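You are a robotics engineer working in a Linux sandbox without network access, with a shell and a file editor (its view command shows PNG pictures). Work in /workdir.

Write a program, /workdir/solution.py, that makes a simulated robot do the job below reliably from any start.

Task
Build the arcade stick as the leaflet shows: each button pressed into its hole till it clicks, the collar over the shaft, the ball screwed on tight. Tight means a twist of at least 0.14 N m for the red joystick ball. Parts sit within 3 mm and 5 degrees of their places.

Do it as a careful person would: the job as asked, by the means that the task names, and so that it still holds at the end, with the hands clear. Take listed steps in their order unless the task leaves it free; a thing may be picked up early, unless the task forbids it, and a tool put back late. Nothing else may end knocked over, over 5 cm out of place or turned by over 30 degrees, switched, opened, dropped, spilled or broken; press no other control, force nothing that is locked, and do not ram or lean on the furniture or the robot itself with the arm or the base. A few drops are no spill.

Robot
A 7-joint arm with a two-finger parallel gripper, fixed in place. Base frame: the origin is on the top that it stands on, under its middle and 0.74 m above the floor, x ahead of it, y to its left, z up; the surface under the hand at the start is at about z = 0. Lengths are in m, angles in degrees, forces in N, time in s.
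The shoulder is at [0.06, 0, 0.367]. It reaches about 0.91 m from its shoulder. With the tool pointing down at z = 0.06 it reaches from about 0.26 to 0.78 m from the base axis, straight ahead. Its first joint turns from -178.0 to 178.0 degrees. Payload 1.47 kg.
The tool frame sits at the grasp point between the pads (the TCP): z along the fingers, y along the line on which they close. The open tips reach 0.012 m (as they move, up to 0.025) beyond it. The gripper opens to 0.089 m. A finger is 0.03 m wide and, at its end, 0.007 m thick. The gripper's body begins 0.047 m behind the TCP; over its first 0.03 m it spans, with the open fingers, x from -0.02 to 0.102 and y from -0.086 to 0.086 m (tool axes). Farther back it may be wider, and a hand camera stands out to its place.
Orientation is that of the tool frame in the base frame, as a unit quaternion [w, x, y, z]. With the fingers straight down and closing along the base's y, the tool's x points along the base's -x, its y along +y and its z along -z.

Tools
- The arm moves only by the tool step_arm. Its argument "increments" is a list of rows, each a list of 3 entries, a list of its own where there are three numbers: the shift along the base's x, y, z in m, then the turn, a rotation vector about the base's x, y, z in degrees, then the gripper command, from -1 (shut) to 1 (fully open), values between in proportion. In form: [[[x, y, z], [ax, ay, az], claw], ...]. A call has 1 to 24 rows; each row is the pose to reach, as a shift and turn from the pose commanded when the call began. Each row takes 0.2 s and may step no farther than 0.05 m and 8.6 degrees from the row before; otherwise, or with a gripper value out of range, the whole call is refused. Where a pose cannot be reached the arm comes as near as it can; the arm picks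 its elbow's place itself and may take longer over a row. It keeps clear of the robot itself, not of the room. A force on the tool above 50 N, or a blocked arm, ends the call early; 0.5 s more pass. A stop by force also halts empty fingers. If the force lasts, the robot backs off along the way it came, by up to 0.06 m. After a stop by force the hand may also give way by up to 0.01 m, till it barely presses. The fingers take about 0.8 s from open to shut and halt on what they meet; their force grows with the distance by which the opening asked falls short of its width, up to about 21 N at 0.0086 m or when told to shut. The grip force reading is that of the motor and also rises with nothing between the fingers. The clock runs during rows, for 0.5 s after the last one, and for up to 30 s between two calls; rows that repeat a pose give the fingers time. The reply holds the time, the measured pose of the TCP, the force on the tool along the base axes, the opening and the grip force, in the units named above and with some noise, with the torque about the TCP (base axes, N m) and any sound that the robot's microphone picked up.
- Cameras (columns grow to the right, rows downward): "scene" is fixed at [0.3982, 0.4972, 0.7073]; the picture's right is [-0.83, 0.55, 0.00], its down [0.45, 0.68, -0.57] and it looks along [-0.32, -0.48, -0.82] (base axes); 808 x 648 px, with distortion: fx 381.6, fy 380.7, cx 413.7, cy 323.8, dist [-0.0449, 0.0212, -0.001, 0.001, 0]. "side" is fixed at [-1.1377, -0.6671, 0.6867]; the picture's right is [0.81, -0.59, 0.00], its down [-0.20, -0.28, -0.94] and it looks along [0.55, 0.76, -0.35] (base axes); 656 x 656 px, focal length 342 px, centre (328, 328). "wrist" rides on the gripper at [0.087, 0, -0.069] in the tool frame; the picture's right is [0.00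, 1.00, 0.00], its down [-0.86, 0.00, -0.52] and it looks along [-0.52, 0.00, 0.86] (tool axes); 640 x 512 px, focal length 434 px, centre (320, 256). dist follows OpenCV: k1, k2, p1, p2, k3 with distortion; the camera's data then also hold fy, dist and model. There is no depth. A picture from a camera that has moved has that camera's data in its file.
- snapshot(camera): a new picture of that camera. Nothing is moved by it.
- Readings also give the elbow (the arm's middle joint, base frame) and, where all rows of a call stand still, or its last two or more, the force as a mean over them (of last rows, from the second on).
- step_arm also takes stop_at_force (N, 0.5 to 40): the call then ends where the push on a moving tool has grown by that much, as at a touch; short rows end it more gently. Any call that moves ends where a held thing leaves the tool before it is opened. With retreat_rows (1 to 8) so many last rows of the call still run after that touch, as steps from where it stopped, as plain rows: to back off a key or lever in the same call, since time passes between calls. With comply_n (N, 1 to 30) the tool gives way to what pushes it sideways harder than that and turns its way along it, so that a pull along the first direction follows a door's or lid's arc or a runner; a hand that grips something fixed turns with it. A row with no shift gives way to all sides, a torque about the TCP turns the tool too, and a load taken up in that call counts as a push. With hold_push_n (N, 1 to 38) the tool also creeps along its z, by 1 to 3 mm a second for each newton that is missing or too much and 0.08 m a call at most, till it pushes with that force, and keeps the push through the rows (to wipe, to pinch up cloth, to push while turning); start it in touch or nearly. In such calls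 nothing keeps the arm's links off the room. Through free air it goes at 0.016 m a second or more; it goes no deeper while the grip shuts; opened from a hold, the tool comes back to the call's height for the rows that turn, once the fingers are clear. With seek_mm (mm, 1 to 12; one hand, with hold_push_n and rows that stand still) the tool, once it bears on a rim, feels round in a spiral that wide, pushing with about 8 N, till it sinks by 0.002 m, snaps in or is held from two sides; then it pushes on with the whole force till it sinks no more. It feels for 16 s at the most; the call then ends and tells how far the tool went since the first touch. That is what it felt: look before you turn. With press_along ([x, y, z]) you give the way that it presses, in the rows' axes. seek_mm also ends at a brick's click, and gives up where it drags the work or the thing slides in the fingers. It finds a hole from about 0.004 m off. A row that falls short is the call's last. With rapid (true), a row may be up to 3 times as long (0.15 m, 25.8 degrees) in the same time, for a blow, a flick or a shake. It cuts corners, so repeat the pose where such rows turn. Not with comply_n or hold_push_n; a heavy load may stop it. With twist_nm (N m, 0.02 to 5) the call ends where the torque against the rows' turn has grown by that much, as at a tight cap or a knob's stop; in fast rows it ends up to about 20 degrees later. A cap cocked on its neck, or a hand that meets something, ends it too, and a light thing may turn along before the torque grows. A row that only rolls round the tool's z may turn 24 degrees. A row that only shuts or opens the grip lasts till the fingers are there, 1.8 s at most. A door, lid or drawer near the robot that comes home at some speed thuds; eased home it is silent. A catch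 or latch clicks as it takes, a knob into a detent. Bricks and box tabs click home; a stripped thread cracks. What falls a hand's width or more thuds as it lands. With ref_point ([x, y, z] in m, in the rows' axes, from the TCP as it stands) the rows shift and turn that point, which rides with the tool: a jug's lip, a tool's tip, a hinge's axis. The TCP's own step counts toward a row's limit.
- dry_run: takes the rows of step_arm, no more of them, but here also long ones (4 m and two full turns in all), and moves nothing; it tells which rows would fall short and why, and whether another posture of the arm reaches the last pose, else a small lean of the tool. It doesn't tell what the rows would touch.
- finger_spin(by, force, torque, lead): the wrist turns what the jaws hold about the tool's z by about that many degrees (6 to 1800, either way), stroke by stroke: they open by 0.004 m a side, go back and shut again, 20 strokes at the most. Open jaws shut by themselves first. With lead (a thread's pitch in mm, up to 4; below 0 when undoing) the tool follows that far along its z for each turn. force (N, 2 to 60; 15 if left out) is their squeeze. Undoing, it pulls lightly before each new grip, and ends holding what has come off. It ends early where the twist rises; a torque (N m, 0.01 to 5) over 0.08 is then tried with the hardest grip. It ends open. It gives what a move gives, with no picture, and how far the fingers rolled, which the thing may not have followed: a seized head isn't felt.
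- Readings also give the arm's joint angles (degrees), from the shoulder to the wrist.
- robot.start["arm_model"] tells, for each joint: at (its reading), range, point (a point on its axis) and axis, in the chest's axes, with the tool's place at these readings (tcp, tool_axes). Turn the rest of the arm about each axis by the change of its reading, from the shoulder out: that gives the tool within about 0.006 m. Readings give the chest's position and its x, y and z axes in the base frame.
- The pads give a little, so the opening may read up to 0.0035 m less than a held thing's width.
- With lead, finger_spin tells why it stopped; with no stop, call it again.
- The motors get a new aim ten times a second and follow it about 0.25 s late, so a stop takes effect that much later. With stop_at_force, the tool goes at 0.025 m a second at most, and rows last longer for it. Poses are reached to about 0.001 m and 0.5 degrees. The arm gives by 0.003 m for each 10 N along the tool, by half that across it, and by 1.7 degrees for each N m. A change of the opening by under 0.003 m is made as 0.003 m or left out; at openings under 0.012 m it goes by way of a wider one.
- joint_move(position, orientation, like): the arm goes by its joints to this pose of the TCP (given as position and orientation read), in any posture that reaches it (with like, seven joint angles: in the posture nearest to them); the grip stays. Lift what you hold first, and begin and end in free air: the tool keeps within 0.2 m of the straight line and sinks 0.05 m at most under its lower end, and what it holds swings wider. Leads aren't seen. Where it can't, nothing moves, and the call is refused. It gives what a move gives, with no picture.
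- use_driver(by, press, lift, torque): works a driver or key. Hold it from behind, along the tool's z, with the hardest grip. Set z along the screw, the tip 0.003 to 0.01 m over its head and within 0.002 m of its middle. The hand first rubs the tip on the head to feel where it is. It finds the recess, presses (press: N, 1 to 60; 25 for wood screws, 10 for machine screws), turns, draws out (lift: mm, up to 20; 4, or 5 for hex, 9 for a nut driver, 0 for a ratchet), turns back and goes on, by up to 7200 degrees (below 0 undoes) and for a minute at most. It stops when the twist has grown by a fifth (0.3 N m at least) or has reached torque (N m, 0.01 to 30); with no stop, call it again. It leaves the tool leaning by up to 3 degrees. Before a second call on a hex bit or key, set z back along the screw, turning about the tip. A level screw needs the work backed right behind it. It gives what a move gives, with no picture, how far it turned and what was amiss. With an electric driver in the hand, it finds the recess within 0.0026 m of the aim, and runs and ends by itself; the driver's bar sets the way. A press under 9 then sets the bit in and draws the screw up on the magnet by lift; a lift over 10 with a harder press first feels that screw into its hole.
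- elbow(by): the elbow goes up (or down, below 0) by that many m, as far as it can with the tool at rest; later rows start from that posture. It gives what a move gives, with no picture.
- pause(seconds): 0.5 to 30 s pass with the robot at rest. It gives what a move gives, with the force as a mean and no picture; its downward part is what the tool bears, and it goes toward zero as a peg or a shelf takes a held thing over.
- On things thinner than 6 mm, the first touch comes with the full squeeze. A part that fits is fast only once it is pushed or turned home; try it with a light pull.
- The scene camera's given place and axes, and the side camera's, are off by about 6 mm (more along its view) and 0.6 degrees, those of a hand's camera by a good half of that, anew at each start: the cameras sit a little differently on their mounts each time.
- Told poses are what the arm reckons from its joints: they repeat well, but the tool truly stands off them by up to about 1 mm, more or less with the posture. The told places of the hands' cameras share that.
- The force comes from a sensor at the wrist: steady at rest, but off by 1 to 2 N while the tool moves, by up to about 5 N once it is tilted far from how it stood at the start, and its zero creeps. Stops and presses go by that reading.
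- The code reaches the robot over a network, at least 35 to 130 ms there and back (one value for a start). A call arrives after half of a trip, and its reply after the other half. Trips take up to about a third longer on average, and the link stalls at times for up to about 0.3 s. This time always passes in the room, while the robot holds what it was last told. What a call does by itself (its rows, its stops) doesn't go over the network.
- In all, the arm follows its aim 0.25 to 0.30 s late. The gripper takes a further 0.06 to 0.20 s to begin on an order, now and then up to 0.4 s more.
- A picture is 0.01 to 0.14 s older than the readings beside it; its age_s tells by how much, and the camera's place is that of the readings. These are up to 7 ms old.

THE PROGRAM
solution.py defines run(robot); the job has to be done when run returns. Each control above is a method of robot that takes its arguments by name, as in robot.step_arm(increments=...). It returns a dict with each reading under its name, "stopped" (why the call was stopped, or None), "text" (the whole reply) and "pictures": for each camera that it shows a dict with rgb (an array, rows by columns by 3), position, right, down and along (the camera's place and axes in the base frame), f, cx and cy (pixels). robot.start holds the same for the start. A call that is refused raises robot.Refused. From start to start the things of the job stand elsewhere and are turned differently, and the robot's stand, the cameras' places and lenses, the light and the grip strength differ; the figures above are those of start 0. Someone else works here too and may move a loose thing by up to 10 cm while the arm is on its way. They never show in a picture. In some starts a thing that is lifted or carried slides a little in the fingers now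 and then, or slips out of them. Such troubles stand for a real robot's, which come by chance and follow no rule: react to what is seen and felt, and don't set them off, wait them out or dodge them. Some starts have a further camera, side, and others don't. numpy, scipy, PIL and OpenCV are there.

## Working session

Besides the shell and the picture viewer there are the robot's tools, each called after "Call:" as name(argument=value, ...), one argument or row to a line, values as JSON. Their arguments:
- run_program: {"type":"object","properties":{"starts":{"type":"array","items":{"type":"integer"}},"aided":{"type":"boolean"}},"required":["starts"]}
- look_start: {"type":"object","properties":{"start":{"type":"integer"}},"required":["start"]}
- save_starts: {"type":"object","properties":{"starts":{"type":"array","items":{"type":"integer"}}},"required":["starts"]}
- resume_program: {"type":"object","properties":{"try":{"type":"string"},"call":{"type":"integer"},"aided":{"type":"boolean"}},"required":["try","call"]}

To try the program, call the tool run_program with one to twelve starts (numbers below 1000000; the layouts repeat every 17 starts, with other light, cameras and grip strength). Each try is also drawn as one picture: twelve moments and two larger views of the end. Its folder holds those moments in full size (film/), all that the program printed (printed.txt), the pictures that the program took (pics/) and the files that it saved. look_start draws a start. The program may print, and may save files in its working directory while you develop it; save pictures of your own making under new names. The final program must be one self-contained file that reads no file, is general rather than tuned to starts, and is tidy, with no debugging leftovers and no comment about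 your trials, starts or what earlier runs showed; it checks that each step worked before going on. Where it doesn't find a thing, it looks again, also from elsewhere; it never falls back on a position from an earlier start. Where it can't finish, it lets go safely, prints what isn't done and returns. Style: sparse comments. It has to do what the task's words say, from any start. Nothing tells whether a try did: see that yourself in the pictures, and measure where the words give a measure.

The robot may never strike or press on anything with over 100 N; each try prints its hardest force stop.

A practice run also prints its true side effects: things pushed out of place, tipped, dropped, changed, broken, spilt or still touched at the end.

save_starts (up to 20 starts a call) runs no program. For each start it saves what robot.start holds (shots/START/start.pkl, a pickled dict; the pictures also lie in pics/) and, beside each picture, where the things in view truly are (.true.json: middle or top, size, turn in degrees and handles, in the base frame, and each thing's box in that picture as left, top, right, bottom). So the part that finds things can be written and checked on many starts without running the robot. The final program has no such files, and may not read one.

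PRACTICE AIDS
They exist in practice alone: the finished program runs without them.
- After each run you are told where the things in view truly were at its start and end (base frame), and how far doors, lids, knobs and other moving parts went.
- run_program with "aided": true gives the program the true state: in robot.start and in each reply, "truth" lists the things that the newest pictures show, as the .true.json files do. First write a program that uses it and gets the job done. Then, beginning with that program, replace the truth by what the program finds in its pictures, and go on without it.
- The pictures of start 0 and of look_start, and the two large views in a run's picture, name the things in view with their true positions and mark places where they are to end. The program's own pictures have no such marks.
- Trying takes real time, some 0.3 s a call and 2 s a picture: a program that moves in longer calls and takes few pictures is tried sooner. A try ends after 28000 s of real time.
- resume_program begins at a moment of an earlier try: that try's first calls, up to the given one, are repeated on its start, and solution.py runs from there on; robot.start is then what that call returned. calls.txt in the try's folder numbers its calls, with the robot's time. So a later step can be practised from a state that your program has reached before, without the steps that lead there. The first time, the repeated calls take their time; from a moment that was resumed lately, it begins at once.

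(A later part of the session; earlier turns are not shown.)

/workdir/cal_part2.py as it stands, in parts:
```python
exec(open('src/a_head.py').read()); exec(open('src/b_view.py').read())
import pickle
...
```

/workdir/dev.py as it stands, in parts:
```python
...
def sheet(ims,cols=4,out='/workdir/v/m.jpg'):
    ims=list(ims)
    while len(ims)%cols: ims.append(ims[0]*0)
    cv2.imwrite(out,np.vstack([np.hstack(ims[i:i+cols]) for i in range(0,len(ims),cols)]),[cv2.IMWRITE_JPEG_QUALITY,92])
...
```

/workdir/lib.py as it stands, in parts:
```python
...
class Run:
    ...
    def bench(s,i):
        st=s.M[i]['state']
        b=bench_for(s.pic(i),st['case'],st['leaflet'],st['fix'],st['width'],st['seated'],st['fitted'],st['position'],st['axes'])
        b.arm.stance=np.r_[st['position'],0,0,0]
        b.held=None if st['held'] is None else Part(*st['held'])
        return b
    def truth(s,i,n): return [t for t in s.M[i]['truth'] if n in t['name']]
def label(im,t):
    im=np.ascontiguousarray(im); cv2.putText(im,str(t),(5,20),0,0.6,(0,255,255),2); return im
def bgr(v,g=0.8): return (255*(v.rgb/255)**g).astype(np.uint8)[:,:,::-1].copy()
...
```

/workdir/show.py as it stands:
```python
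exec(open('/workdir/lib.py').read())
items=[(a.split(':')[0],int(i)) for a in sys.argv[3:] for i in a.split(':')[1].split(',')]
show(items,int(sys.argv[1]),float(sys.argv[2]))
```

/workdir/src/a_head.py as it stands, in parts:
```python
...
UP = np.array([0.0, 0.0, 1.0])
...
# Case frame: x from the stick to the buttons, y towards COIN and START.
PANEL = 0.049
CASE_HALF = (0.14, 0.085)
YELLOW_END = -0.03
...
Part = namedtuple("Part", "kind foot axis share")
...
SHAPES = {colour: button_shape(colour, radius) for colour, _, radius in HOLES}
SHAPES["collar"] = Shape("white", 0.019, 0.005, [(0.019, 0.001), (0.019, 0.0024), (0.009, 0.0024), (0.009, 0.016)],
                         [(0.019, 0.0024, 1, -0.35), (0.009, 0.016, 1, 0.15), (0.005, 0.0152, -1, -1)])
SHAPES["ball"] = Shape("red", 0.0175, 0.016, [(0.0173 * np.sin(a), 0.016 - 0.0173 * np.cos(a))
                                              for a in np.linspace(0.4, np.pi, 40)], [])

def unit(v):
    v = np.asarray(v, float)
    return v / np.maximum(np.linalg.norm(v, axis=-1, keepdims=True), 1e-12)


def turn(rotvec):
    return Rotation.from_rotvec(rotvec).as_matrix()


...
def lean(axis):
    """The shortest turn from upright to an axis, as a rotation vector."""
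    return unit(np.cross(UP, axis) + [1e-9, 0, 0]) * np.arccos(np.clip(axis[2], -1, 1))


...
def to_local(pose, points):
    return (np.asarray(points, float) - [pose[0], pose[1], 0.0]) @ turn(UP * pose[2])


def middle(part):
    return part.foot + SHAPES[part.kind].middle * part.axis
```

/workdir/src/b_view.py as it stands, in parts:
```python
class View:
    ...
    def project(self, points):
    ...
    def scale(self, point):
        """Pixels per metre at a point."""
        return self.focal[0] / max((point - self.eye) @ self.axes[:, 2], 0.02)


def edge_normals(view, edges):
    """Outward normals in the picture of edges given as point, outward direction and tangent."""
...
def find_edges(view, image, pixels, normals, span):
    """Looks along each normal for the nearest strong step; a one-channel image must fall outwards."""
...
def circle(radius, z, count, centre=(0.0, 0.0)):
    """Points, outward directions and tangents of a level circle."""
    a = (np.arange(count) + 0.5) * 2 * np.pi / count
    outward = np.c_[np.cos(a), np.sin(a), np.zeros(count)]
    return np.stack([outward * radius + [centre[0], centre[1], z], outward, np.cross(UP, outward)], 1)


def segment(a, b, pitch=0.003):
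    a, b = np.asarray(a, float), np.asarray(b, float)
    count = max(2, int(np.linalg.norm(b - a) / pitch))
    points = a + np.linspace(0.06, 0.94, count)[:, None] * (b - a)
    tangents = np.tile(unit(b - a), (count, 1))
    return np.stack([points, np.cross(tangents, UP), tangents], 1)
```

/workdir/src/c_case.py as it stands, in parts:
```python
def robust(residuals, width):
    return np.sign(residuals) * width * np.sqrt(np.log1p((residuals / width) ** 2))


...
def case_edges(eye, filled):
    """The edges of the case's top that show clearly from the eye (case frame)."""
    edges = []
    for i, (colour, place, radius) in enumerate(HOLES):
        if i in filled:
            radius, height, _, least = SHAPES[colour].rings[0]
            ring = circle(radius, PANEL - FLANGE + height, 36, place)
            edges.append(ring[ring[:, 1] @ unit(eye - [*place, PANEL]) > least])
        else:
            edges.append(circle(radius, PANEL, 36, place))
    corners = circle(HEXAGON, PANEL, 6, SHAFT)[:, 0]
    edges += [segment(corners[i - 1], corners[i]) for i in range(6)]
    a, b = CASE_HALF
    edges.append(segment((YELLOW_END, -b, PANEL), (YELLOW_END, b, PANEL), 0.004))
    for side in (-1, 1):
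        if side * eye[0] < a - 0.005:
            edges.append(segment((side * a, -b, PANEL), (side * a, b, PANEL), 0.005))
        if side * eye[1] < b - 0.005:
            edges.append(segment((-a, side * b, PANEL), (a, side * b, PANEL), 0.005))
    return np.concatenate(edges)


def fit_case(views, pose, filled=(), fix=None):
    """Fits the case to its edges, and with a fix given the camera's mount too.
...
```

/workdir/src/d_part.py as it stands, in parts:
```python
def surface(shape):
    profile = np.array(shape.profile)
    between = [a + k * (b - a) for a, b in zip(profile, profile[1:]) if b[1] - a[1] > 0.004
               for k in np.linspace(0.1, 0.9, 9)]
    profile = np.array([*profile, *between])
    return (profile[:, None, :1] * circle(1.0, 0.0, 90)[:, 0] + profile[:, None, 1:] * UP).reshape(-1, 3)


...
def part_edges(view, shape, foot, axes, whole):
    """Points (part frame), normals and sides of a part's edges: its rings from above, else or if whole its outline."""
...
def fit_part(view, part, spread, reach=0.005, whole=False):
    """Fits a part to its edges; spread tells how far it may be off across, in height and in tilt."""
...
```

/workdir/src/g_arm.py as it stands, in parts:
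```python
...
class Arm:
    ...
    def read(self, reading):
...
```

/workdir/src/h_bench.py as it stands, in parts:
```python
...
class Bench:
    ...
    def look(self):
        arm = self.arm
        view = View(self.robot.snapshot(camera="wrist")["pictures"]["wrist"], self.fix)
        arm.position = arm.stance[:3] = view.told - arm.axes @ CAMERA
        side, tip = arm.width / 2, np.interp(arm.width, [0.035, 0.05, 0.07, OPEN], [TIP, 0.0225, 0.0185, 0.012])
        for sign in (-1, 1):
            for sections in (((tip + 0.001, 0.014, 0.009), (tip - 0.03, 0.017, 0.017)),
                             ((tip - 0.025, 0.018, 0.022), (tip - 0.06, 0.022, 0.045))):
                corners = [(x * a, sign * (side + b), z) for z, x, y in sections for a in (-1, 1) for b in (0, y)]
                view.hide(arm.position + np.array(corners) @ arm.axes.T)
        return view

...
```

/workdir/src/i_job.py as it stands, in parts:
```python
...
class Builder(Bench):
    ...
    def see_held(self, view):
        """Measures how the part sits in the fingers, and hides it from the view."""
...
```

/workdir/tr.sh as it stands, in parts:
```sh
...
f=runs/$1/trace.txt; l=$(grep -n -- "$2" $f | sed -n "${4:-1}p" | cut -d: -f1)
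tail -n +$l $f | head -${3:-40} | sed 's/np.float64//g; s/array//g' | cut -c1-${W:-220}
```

View /workdir/v/m.jpg

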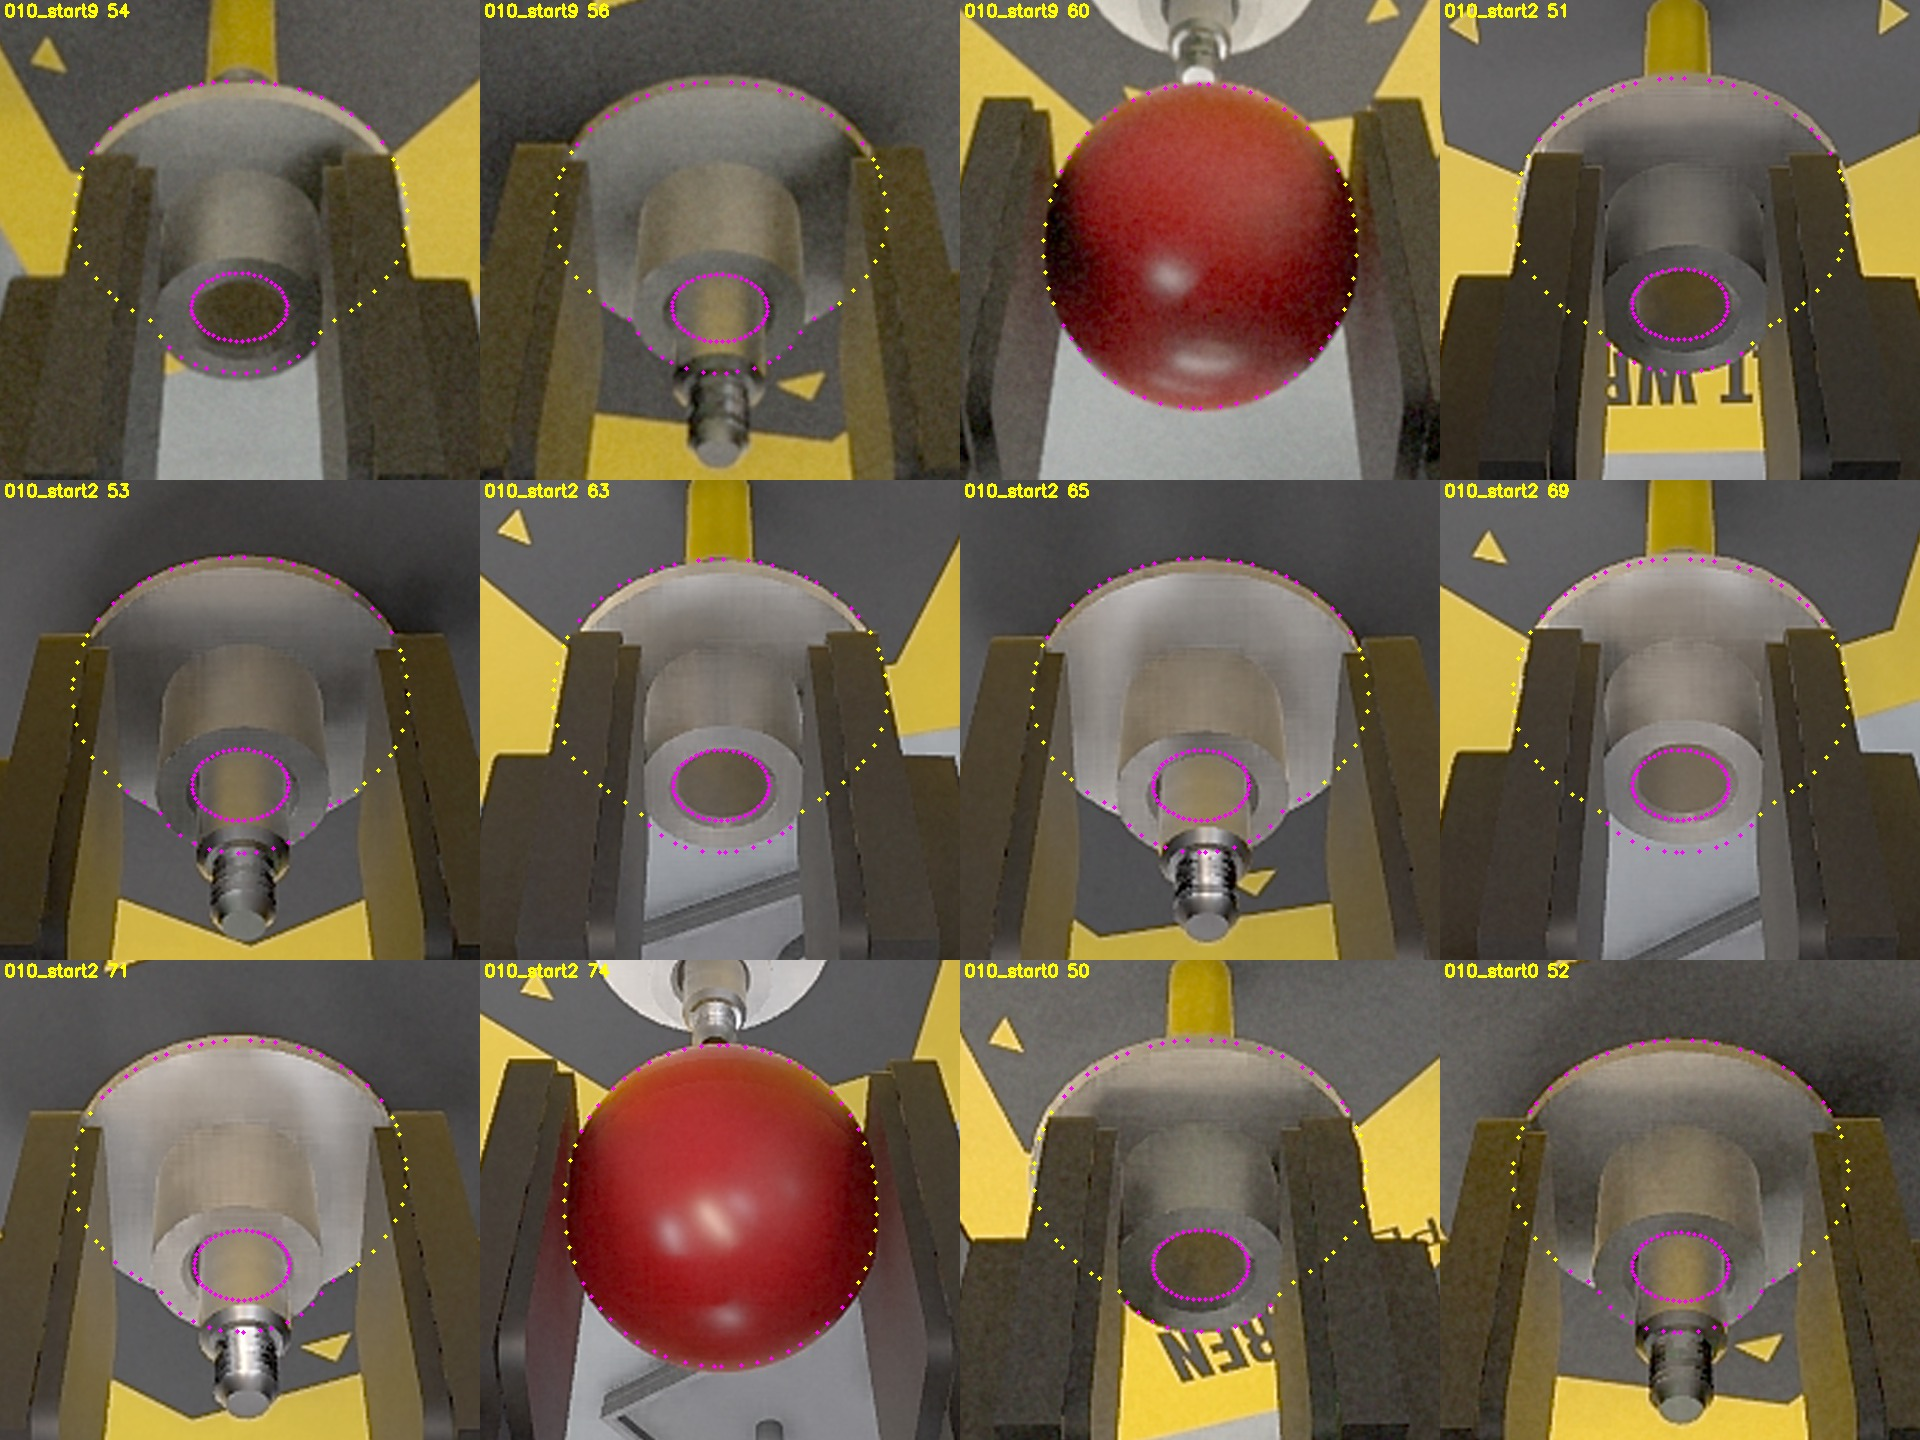

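```bash
cd /workdir && cat > cal_held2.py <<'EOF'
exec(open('lib.py').read())
D={'collar':[],'ball':[]}
for n in ('010_start9','010_start2','010_start0','010_start5'):
    r=Run(n); prev=None
    for i,m in enumerate(r.M):
        h=m['state'] and m['state']['held']; k=h[0] if h else None
        if k in D and prev is None and m['cam']=='wrist':
            for j in (i,i+1):
                b=r.bench(j); v=b.look(); a=b.arm; h0=Part(*h)
                D[k].append((v,h0._replace(foot=a.position+a.axes@h0.foot,axis=a.axes@h0.axis),a.axes))
        prev=k
def ball(p): return SHAPES['ball']._replace(profile=[(p[0]*np.sin(a),0.016-p[0]*np.cos(a)) for a in np.linspace(0.4,np.pi,40)])
def collar(p): 
    s=SHAPES['collar']; return s._replace(profile=[(0.019,p[0]),(0.019,0.0024),(0.009,0.0024),(p[1],0.016)],rings=[*s.rings[:2],(p[2],p[3],-1,-1)])
for kind,make,p in (('ball',ball,np.array([0.0175])),('collar',collar,np.array([0.0,0.009,0.0052,0.0156]))):
    data=D[kind]; p0=p.copy(); K=len(p); mid=SHAPES[kind].middle
    X=np.zeros((len(data),6)); sp=np.array([0.0005,0.0005,0.0004,0.003,0.003,0.003])
    def placed(w,x):
        axes=turn(x[3:])@turn(lean(w.axis)); return middle(w)+x[:3]-mid*axes[:,2],axes
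    for it in range(4):
        F=[]
        for (v,w,R),x in zip(data,X):
            foot,axes=placed(w,x); sh=make(p)
            pts,n,sides=part_edges(v,sh,foot,axes,True); px=v.project(foot+pts@axes.T)
            t,s,seen=find_edges(v,v.rgb,px,n,4 if it<2 else 3); inner=sides<0
            if inner.any(): t[inner],s[inner],_=find_edges(v,v.grey,px[inner],n[inner],3)
            g=seen&(s>5); sk=surface(sh); idx=[np.argmin(np.linalg.norm(sk-q,axis=1)) for q in pts]
            F.append((np.array(idx)[g],pts[g],t[g],n[g],inner[g]))
        def res(z):
            p=z[:K]; out=[(p-p0)/0.002]; sh=make(p); sk=surface(sh)
            for (v,w,R),x,(idx,pts,t,n,inner) in zip(data,z[K:].reshape(-1,6),F):
                foot,axes=placed(w,x); q=sk[idx].copy()
                if inner.any(): q[inner]=unit(pts[inner]*[1,1,0])*p[2]+UP*p[3]
                out+= [robust(np.sum((v.project(foot+q@axes.T)-t)*n,1),0.6),x/sp]
            return np.concatenate(out)
        r=least_squares(res,np.r_[p,X.ravel()],x_scale=np.r_[[0.001]*K,np.tile(sp,len(data))],max_nfev=6)
        p,X=r.x[:K],r.x[K:].reshape(-1,6); print(kind,np.round(p*1000,3),r.cost,np.mean([x[:3]@R for x,(_,_,R) in zip(X,data)],0)*1000)
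    SHAPES[kind]=make(p)
    for v,w,R in data:
        q=fit_part(v,w,(0.004,0.004,0.2 if kind=='collar' else 1e-4),0.003,True); t=fit_part(v,w,(0.0004,0.0003,0.005),0.002,True)
        print(w.kind,(t.foot-w.foot)@R*1000,round(t.share,2),(q.foot-w.foot)@R*1000,np.degrees(np.cross(w.axis,q.axis)@R)[:2],round(q.share,2))
EOF
python3 cal_held2.py
```

```text
ball [17.62] 28.644539409125734 [ 0.17 -0.01  0.11]
ball [17.64] 29.5776705767967 [ 0.19 -0.01  0.12]
ball [17.64] 27.285510727422324 [ 0.19 -0.02  0.12]
ball [17.64] 27.095578236446944 [ 0.19 -0.02  0.12]
ball [-0.13  0.18  0.26] 1.0 [-0.37  0.18  0.45] [-0. -0.] 1.0
ball [-0.08  0.28  0.05] 1.0 [-0.15  0.29  0.1 ] [0. 0.] 1.0
ball [-0.15  0.15 -0.04] 1.0 [-0.17  0.15 -0.02] [0. 0.] 1.0
ball [0.02 0.36 0.03] 0.92 [0.04 0.38 0.02] [ 0. -0.] 0.92
ball [0.61 0.01 0.59] 0.9 [0.48 0.   0.74] [0. 0.] 0.88
ball [ 0.63 -0.17  0.59] 0.88 [ 0.45 -0.16  0.77] [-0.  0.] 0.88
ball [ 0.31 -0.36 -0.22] 0.97 [ 0.51 -0.38 -0.37] [-0.  0.] 0.97
ball [ 0.25 -0.6  -0.36] 0.93 [ 0.53 -0.64 -0.58] [-0.  0.] 0.93
collar [ 0.03  9.25  5.   15.56] 176.48650915829805 [-0.06  0.   -0.03]
collar [ 0.11  9.34  4.96 15.62] 119.4267021056932 [-0.03  0.03 -0.02]
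collar [ 0.11  9.37  4.96 15.62] 87.34894428004145 [-0.04  0.05 -0.03]
collar [ 0.13  9.4   4.96 15.64] 79.9492935344718 [-0.04  0.08 -0.02]
collar [-0.63  0.05 -0.06] 0.92 [ 0.89  0.11 -4.28] [ 0.29 -7.17] 0.77
collar [-0.54  0.14  0.04] 0.94 [-0.65  0.07  0.17] [0.38 0.18] 0.94
collar [0.13 0.46 0.12] 0.87 [ 1.96  0.29 -4.82] [ 0.66 -7.58] 0.71
collar [0.06 0.51 0.06] 0.9 [ 1.81  0.42 -4.77] [ 0.38 -7.44] 0.7
collar [-0.79  0.29 -0.11] 0.59 [-1.64  0.28 -1.29] [ 0.31 -9.54] 0.79
collar [-0.66  0.06 -0.04] 0.58 [-1.52  0.11 -1.19] [-0.41 -9.42] 0.74
collar [0.41 0.32 1.04] 0.68 [-0.15  0.21 -1.96] [ 0.8  -9.14] 0.78
collar [0.38 0.24 1.07] 0.72 [-0.27  0.17 -1.73] [ 0.22 -8.84] 0.73
collar [-0.01 -0.14  0.26] 0.72 [ 1.85 -0.39 -4.97] [ 1.39 -8.59] 0.76
collar [ 0.03 -0.06  0.28] 0.78 [ 1.69 -0.31 -4.36] [ 1.25 -7.46] 0.73
collar [ 0.68 -0.1  -0.11] 0.91 [ 2.32 -0.26 -4.2 ] [ 0.05 -6.67] 0.76
collar [ 0.57 -0.19 -0.19] 0.99 [ 2.36 -0.28 -4.72] [-0.11 -7.6 ] 0.87
```

```bash
cd /workdir && grep -n -B14 -A3 '!! pick' runs/010_start9/trace.txt | cut -c1-200 | sed 's/np.float64//g; s/array//g'; grep -n -B16 -A12 'REFUSED' runs/010_start5/trace.txt | cut -c1-230 | sed 's/np.float64//g; s/array//g'; for s in 9 2 0 5; do echo $s $(grep -c '^[0-9]* joint' runs/010_start$s/trace.txt) $(grep -c ' dry ' runs/010_start$s/trace.txt); done
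```

```text
179-87 step_ 4  t=122.3 [305.5 218.6  93.2] F [-0.1  0.1  0. ] Tz -0.01 w=0.0 J [-8, 46, 66, 134, 113, -46, -35]  
180->> pick red
181->> find red
182->> approach 0.12
183-88 step_ 9  t=124.8 [323.8  54.1 229.6] F [0.1 0.4 0.3] Tz -0.01 w=50.3 J [-70, 35, 103, 139, 137, -57, -40]  
184-89 joint 0  t=129.6 [323.8  54.8 229.7] F [0.1 0.4 0.2] Tz -0.01 w=50.3 J [10, -33, 1, 163, 0, 49, 89]  
185-91 step_ 17  t=133.7 [263.9 519.  119.8] F [ 0.2 -0.3  0.4] Tz 0.0 w=50.3 J [49, 35, 20, 106, -18, 41, 42]  
186-      stance [263.2 519.8  44.4] [-30.   0.   0.] r=0.558 best cost 0.26 room 0.159
187-92 snap wrist #23
188->> scan
189-      fit_part collar [378.1 454.9   5.5] [-0.  0.] 0.94 (0.006, 0.003, 0.0001)
190-      fit_part ball [261.2 517.8   5.2] [0. 0.] 0.53 (0.006, 0.003, 0.0001)
191-      fit_part blue [323.3 451.1   5.2] [0. 0.] 0.80 (0.006, 0.003, 0.0001)
192-      fit_part blue [318.9 523.3   5.5] [-0.  0.] 0.96 (0.006, 0.003, 0.0001)
193:!! pick the red part isn't where it was
194->> recover
195-93 step_ 3  t=135.9 [263.2 519.4 140.2] F [0.  0.1 0.1] Tz 0.0 w=50.3 J [48, 33, 21, 106, -17, 43, 41]  
196->> approach 0.14
265-      fit_part blue [ 161.3 -199.7   50.1] [0.5 3.1] 0.67 (0.004, 0.004, 0.2)
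266-      fit_part blue [ 162.2 -199.6   49.7] [-0.8  1. ] 0.70 (0.004, 0.004, 0.2)
267-      fit_part blue [ 162.6 -199.4   49.4] [-0.6  0.7] 0.77 (0.004, 0.004, 0.2)
268-      fit_part blue [ 161.8 -199.8   50. ] [-0.9  1.1] 0.74 (0.004, 0.004, 0.2)
269-      fit_part blue [ 163.2 -199.1   49. ] [-0.1  0.4] 0.74 (0.004, 0.004, 0.2)
270-      fit_part blue [ 162.2 -199.7   50. ] [-1.2 -0.8] 0.68 (0.004, 0.004, 0.2)
271-      fit_part blue [ 162.7 -199.4   49.5] [-0.6  0.4] 0.76 (0.004, 0.004, 0.2)
272-      held [ 0.5 -0.4 42.9] [0.1 0.1]
273-      fit_case (1, ([ 258.6, -145.9]), (232.06), None, 0.0)
274-      search_case (([ 195., -139.]), 42, 0.1)
275-      fit_case (1, ([ 195., -139.]), (42.0), None, 0.0)
276->> survey
277-127 snap scene #33
278-      search_case (([ 257., -143.]), 233, 0.65)
279->> approach 0.31
280-128 step_ 14  t=177.0 [329.1 -12.6 229.9] F [-0.2 -0.5 -0.6] Tz -0.01 w=33.3 J [-87, 28, 102, 138, 145, -53, -48]  
281:129 joint_move REFUSED it found no way there; nothing moved
282-!! approach the arm can't change its posture (it found no way there; nothing moved)
283-!! survey the arm can't change its posture (it found no way there; nothing moved)
284-!! hover the arm can't change its posture (it found no way there; nothing moved)
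285->> recover
286-130 step_ 3  t=178.4 [328.6 -13.  249.5] F [-0.1 -0.3 -0.6] Tz -0.01 w=33.3 J [-91, 28, 106, 137, 146, -56, -50]  
287->> hover (0.1, -0.042) 0.049
288->> approach 0.13685606339112394
289-132 step_ 11  t=181.5 [ 163.7 -196.4  137.1] F [ 0.5 -0.2 -0.1] Tz 0.0 w=33.3 J [-138, 35, 93, 156, 121, -42, -51]  
290-      stance [ 163.3 -196.8   91.9] [-60.1   0.1   0.1] r=0.222 best cost 0.00 room 0.037
291-133 snap wrist #34
292->> see_held
293-      fit_part blue [ 164.3 -197.2   90.6] [-0.1  0.1] 0.86 (0.001, 0.0005, 0.01)
9 8 0
2 6 16
0 7 10
5 4 0
```

```bash
cd /workdir && cat > cal_ball.py <<'EOF'
exec(open('lib.py').read())
S=SHAPES['ball']=SHAPES['ball']._replace(profile=[(0.0176*np.sin(a),0.016-0.0176*np.cos(a)) for a in np.linspace(0.4,np.pi,40)])
for n in ('010_start9','010_start2','010_start0','010_start5'):
    r=Run(n); T=None
    for where in ('tray','shaft'):
        V=[]
        for i,m in enumerate(r.M):
            if m['cam']!='wrist' or i<5: continue
            t=r.truth(i,'ball')
            if not t: continue
            c=np.array(t[0]['centre'])
            if (where=='tray')!=(c[2]<0.023) or (where=='shaft' and abs(c[2]-0.092)>0.0006): continue
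            b=r.bench(i); v=b.look()
            if v.scale(c)<1400: continue
            p=fit_part(v,Part('ball',c-0.017*UP,UP,0),(0.003,0.003,1e-4),0.003,True)
            if p.share>0.8: V.append((v,p))
        if len(V)<2: continue
        F=[]
        for v,p in V:
            pts,nn,_=part_edges(v,S,p.foot,np.eye(3),True); t,s,seen=find_edges(v,v.rgb,v.project(p.foot+pts),nn,3); g=seen&(s>5)
            F.append((unit(pts[g]-0.016*UP),t[g],nn[g]))
        def res(x): return robust(np.concatenate([np.sum((v.project(x[:3]+x[3]*d)-t)*nn,1) for (v,_),(d,t,nn) in zip(V,F)]),0.7)
        q=least_squares(res,np.r_[middle(V[0][1]),0.0176],x_scale=0.001)
        print(n,where,len(V),q.x*1000,[int(np.degrees(np.arctan2(*(v.eye-q.x[:3])[[1,0]]))) for v,_ in V],np.array([middle(p)[2] for _,p in V])*1000)
EOF
python3 cal_ball.py
```

```text
010_start9 tray 8 [373.6  526.24  21.62  17.12] [-43, 27, -137, 1, 0, -52, -52, -51] [14.34 14.09 18.3  17.54 20.29 17.32 16.53 20.7 ]
010_start2 tray 11 [375.44 324.24  21.54  17.38] [-42, -129, -132, -132, -77, -76, -146, -147, 148, -103, -104] [13.35 20.01 17.65 20.26 17.79 21.29 18.42 21.2  16.21 17.95 20.99]
010_start2 shaft 10 [272.53  90.11  91.04  17.57] [-156, -129, -156, -128, -156, -131, -156, -128, -155, -130] [90.62 90.98 90.6  91.22 90.8  91.08 90.84 91.06 90.87 91.01]
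010_start0 tray 8 [598.31 138.14  21.63  17.36] [-161, -128, -114, -116, 165, 165, 93, 94] [16.92 19.48 17.05 20.97 18.92 20.73 18.51 20.59]
010_start0 shaft 11 [374.13  41.86  91.68  17.42] [-45, -36, -34, -36, -33, -37, -34, -36, -34, -37, -35] [90.7  90.18 90.83 89.93 90.82 90.09 90.76 89.95 91.05 89.83 90.77]
010_start5 tray 10 [528.76  -3.32  22.74  17.26] [119, -103, -170, -126, -126, -118, -118, 173, -168, -167] [15.58 13.89 20.47 19.48 21.63 18.87 21.94 19.26 19.1  21.8 ]
```

```bash
cd /workdir && sed -n 245,264p runs/010_start5/trace.txt | cut -c1-200 | sed 's/np.float64//g; s/array//g'; python3 show.py 2 1.0 010_start5:31,32 010_start9:23,25
```

```text
      fit_part blue [439.  -14.1   5. ] [-0.  0.] 0.87 (0.004, 1e-05, 0.0001)
120 step_ 1  t=163.5 [438.3 -15.2  44.7] F [ 0.3 -0.4  0.4] Tz 0.0 w=33.6 J [-44, 58, 58, 121, 106, -49, -35]  
121 step_ 4  t=164.9 [438.2 -15.3  60.2] F [ 0.1 -0.2  0.1] Tz -0.01 w=33.6 J [-46, 56, 60, 122, 108, -50, -37]  
>> hover (0.1, -0.042) 0.049
>> approach 0.1339505490410955
123 step_ 18  t=169.4 [ 164.3 -198.8  134.3] F [-0.1 -0.1 -0.3] Tz -0.01 w=33.6 J [-134, 23, 87, 153, 134, -33, -25]  
      stance [ 163.9 -199.1   89. ] [-99.9   0.1   0.2] r=0.225 best cost 0.08 room 0.034
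124 snap wrist #31
>> see_held
      fit_part blue [ 165.7 -198.7   95.1] [-0.7 -0.3] 0.82 (0.001, 0.0005, 0.01)
      fit_part blue [ 165.5 -199.    95.3] [-1.7 -0.3] 0.91 (0.004, 0.004, 0.2)
      fit_part blue [ 165.6 -198.7   95.2] [-0.1 -0.6] 0.91 (0.004, 0.004, 0.2)
      fit_part blue [ 165.5 -198.9   95.2] [-1.6 -0.2] 0.94 (0.004, 0.004, 0.2)
      held [-0.2 -0.4 39. ] [-0.2 -1.4]
      fit_case (1, ([ 258.6, -145.9]), (232.06), None, 0.97)
125 step_ 5  t=171.6 [ 162.8 -200.    92.2] F [ 0.  -0.2  0. ] Tz -0.01 w=33.3 J [-116, 26, 67, 153, 124, -28, -16]  
126 snap wrist #32
>> see_held
      fit_part blue [ 163.  -198.9   49.2] [1.7 0. ] 0.78 (0.004, 0.004, 0.2)
      fit_part blue [ 161.8 -199.8   50.2] [-0.9  0.7] 0.76 (0.004, 0.004, 0.2)
```

View /workdir/v/m.jpg

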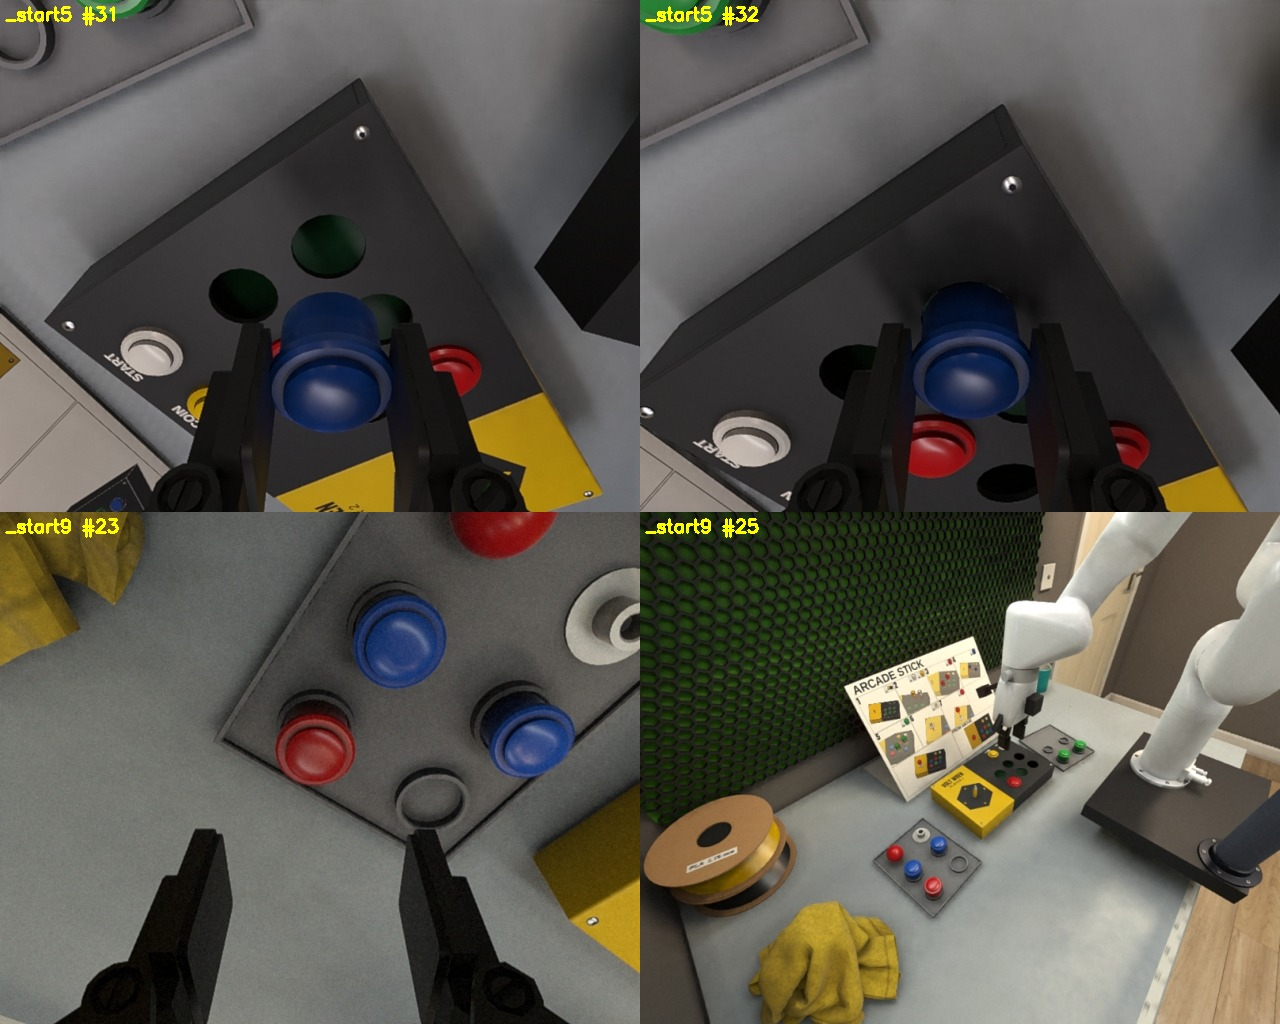

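```bash
cd /workdir && cat > t_c.py <<'EOF'
exec(open('lib.py').read())
r=Run('010_start5'); b=r.bench(32); v=b.look(); b.see_held(v)
m=case_edges(to_local(b.case,v.eye),b.seated); e=m@turn(UP*b.case[2]).T; e[:,0,:2]+=b.case[:2]
n=edge_normals(v,e); px=v.project(e[:,0])
im=bgr(v,0.5); im[v.free==0]//=2
for span in (16,3):
    t,s,seen=find_edges(v,v.rgb,px,n,span); print(span,seen.sum(),(seen&(s>4)).sum(),(seen&(s>2.5)).sum())
for p,k,q in zip(px,seen,s):
    if k: cv2.circle(im,tuple(int(round(a)) for a in p),2,(0,255,0) if q>4 else (0,0,255),-1)
cv2.imwrite('v/m.jpg',cv2.resize(im,None,fx=2,fy=2))
EOF
python3 t_c.py
```

```text
16 29 29 29
3 62 62 62
```

View /workdir/v/m.jpg

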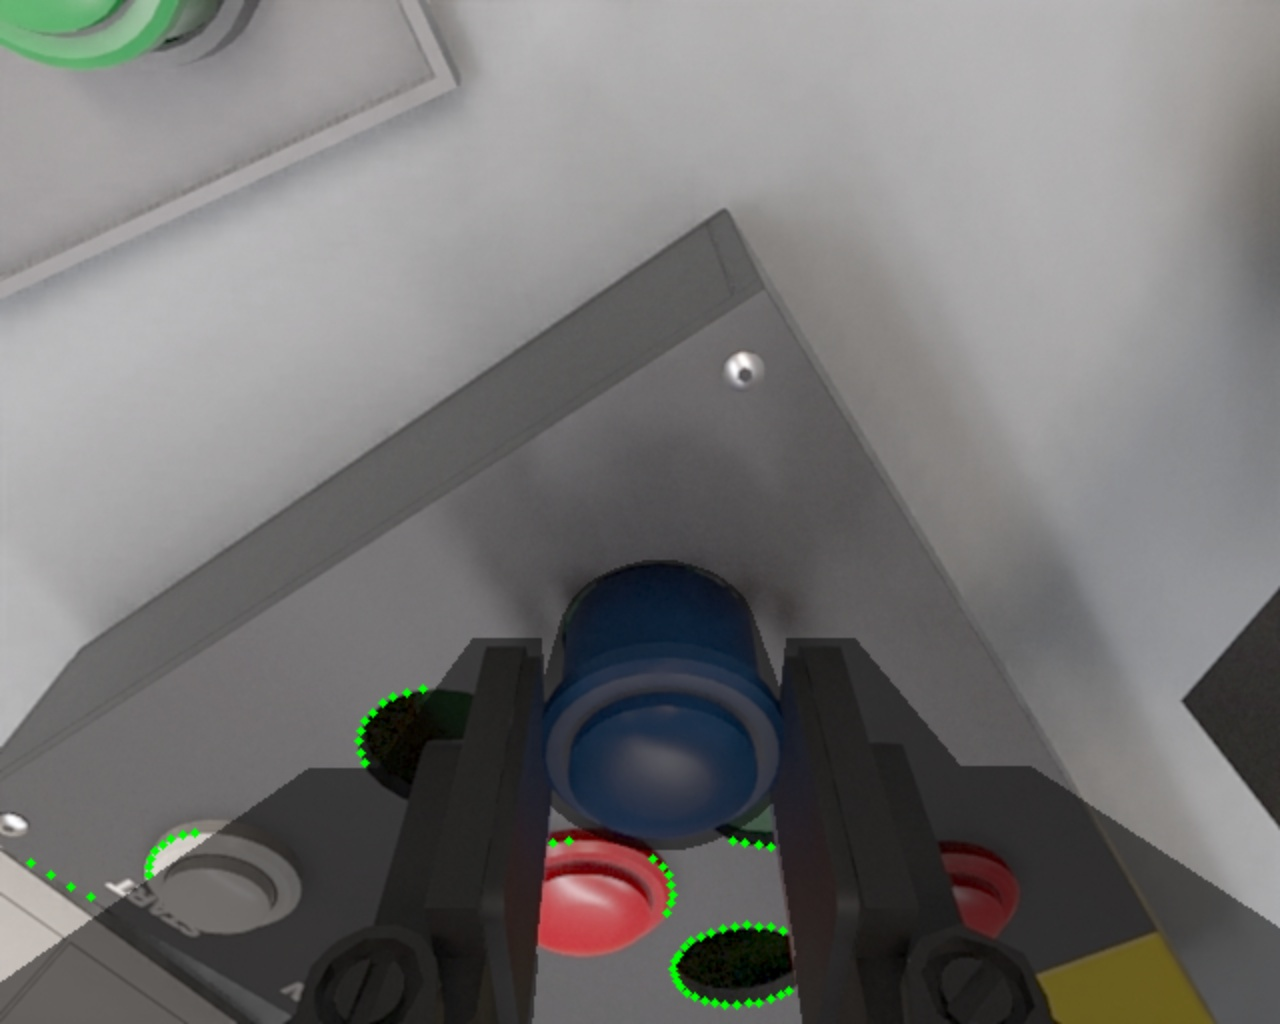

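```bash
cd /workdir && python3 - <<'EOF'
def sub(f,a,b,n=1):
    s=open(f).read(); assert a in s,(f,a); open(f,'w').write(s.replace(a,b,n))
sub('src/h_bench.py','''(((tip + 0.001, 0.014, 0.009), (tip - 0.03, 0.017, 0.017)),
                             ((tip - 0.025, 0.018, 0.022), (tip - 0.06, 0.022, 0.045)))''','''(((tip + 0.001, 0.0135, 0.008), (tip - 0.03, 0.017, 0.012)),
                             ((tip - 0.016, 0.012, 0.016), (tip - 0.045, 0.017, 0.023), (tip - 0.07, 0.02, 0.03)))''')
EOF
cat > t_c.py <<'EOF'
exec(open('lib.py').read())
G={}
for n in ('010_start9','010_start2','010_start0','010_start5','010_start8'):
    r=Run(n)
    for i,m in enumerate(r.M):
        if m['cam']=='wrist' and m['state']: G.setdefault(int(round(m['state']['width']*1000/3)),[]).append((r,i))
print({k*3:len(v) for k,v in G.items()})
ims=[]
for k in sorted(G):
    if len(G[k])<4: continue
    vs=[r.bench(i).look() for r,i in G[k][::max(1,len(G[k])//14)]]
    im=np.percentile([v.rgb for v in vs],80,axis=0); im=(255*(im/255)**0.6).astype(np.uint8)[:,:,::-1].copy()
    cs,_=cv2.findContours(1-vs[0].free,cv2.RETR_LIST,cv2.CHAIN_APPROX_SIMPLE); cv2.drawContours(im,cs,-1,(255,0,255),1)
    ims.append(label(im[200:],k*3))
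sheet(ims[:9],3)
EOF
python3 t_c.py
```

```text
{90: 131, 42: 31, 27: 32, 36: 7, 45: 11, 51: 81, 33: 90, 18: 15, 0: 3, 39: 1}
```

View /workdir/v/m.jpg

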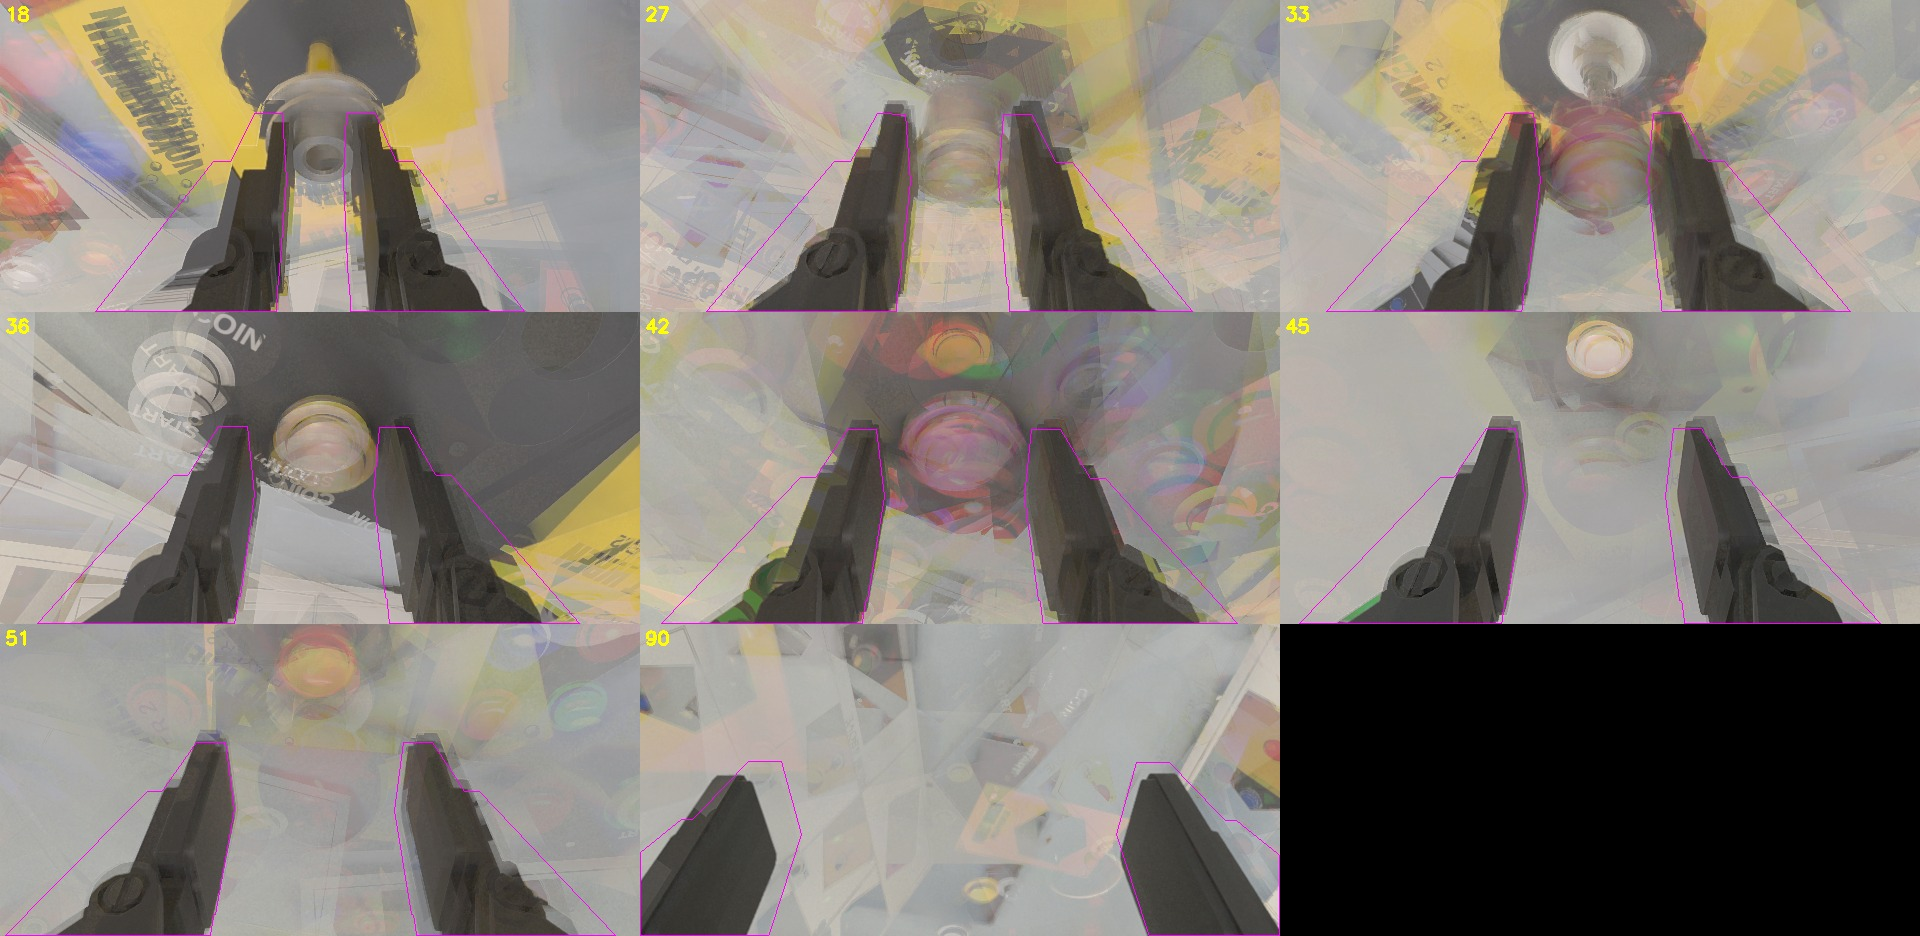

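```bash
cd /workdir && python3 - <<'EOF'
def sub(f,a,b,n=1):
    s=open(f).read(); assert a in s,(f,a); open(f,'w').write(s.replace(a,b,n))
sub('src/h_bench.py','(tip + 0.001, 0.0135, 0.008)','(tip + 0.001, 0.014, 0.008)')
sub('src/c_case.py','''        if side * eye[0] < a - 0.005:
            edges.append(segment((side * a, -b, PANEL), (side * a, b, PANEL), 0.005))
        if side * eye[1] < b - 0.005:
            edges.append(segment((-a, side * b, PANEL), (a, side * b, PANEL), 0.005))
''','''        u, v = (PANEL if side * eye[i] < CASE_HALF[i] else UNDERSIDE for i in (0, 1))
        edges += [segment((side * a, -b, u), (side * a, b, u), 0.004), segment((-a, side * b, v), (a, side * b, v), 0.004)]
''')
sub('src/a_head.py','PANEL = 0.049\n','UNDERSIDE, PANEL = 0.0, 0.049\n')
sub('src/a_head.py','''[(0.019, 0.001), (0.019, 0.0024), (0.009, 0.0024), (0.009, 0.016)]''','''[(0.019, 0), (0.019, 0.0024), (0.009, 0.0024), (0.0092, 0.016)]''')
sub('src/a_head.py','(0.005, 0.0152, -1, -1)','(0.005, 0.0155, -1, -1)')
sub('src/a_head.py','''0.0175, 0.016, [(0.0173 * np.sin(a), 0.016 - 0.0173 * np.cos(a))
                                              for a in np.linspace(0.4, np.pi, 40)]''','''0.0175, 0.0165, [(0.0175 * np.sin(a), 0.0165 - 0.0175 * np.cos(a))
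                                               for a in np.linspace(0.35, np.pi, 40)]''')
EOF
cat > t_c.py <<'EOF'
exec(open('lib.py').read())
out=[]
for n in ('010_start9','010_start2','010_start0','010_start5'):
    r=Run(n)
    for i,m in list(enumerate(r.M))[6::2]:
        if m['cam']!='wrist': continue
        b=r.bench(i); v=b.look()
        pose,_,sh=fit_case([v],b.case,b.seated)
        if sh<0.5: continue
        e=case_edges(to_local(pose,v.eye),b.seated); e=e[e[:,0,2]<0.02]
        if not len(e): continue
        e=e@turn(UP*pose[2]).T; e[:,0,:2]+=pose[:2]; nn=edge_normals(v,e); px=v.project(e[:,0])
        t,s,seen=find_edges(v,v.rgb,px,nn,6); g=seen&(s>6)
        if g.sum()<10: continue
        dz=np.sum((v.project(e[:,0]+0.001*UP)-px)*nn,1); d=np.sum((t-px)*nn,1)
        k=g&(abs(dz)>0.25)
        if k.sum()>8: out.append((np.median(d[k]/dz[k]),np.median(abs(dz[k])),k.sum()))
print(np.array(out).round(2).T)
EOF
python3 t_c.py
```

```text
[[ 2.96 -0.    4.28  3.97  3.68  0.2   4.08  4.52  4.36  0.21  0.02  4.84  1.91  0.5   3.82  4.37  4.09  4.12  3.9  -0.02  0.3   3.01  4.41  2.68  0.21  0.28  3.74
   3.34  0.01  1.24  0.13]
 [ 0.4   1.38  0.34  0.67  0.9   0.43  0.52  0.84  0.49  0.83  0.66  0.84  0.27  0.47  0.83  0.34  1.11  0.46  0.68  1.2   0.27  0.26  0.73  0.53  0.87  0.63  0.53
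   0.87  0.68  0.28  0.46]
 [42.   35.   29.   30.   36.   42.   48.   39.   60.   52.   41.   42.   30.   42.   23.   27.   33.   37.   38.   37.   34.   11.   42.   39.   38.   42.   42.
  42.   52.   39.   59.  ]]
```

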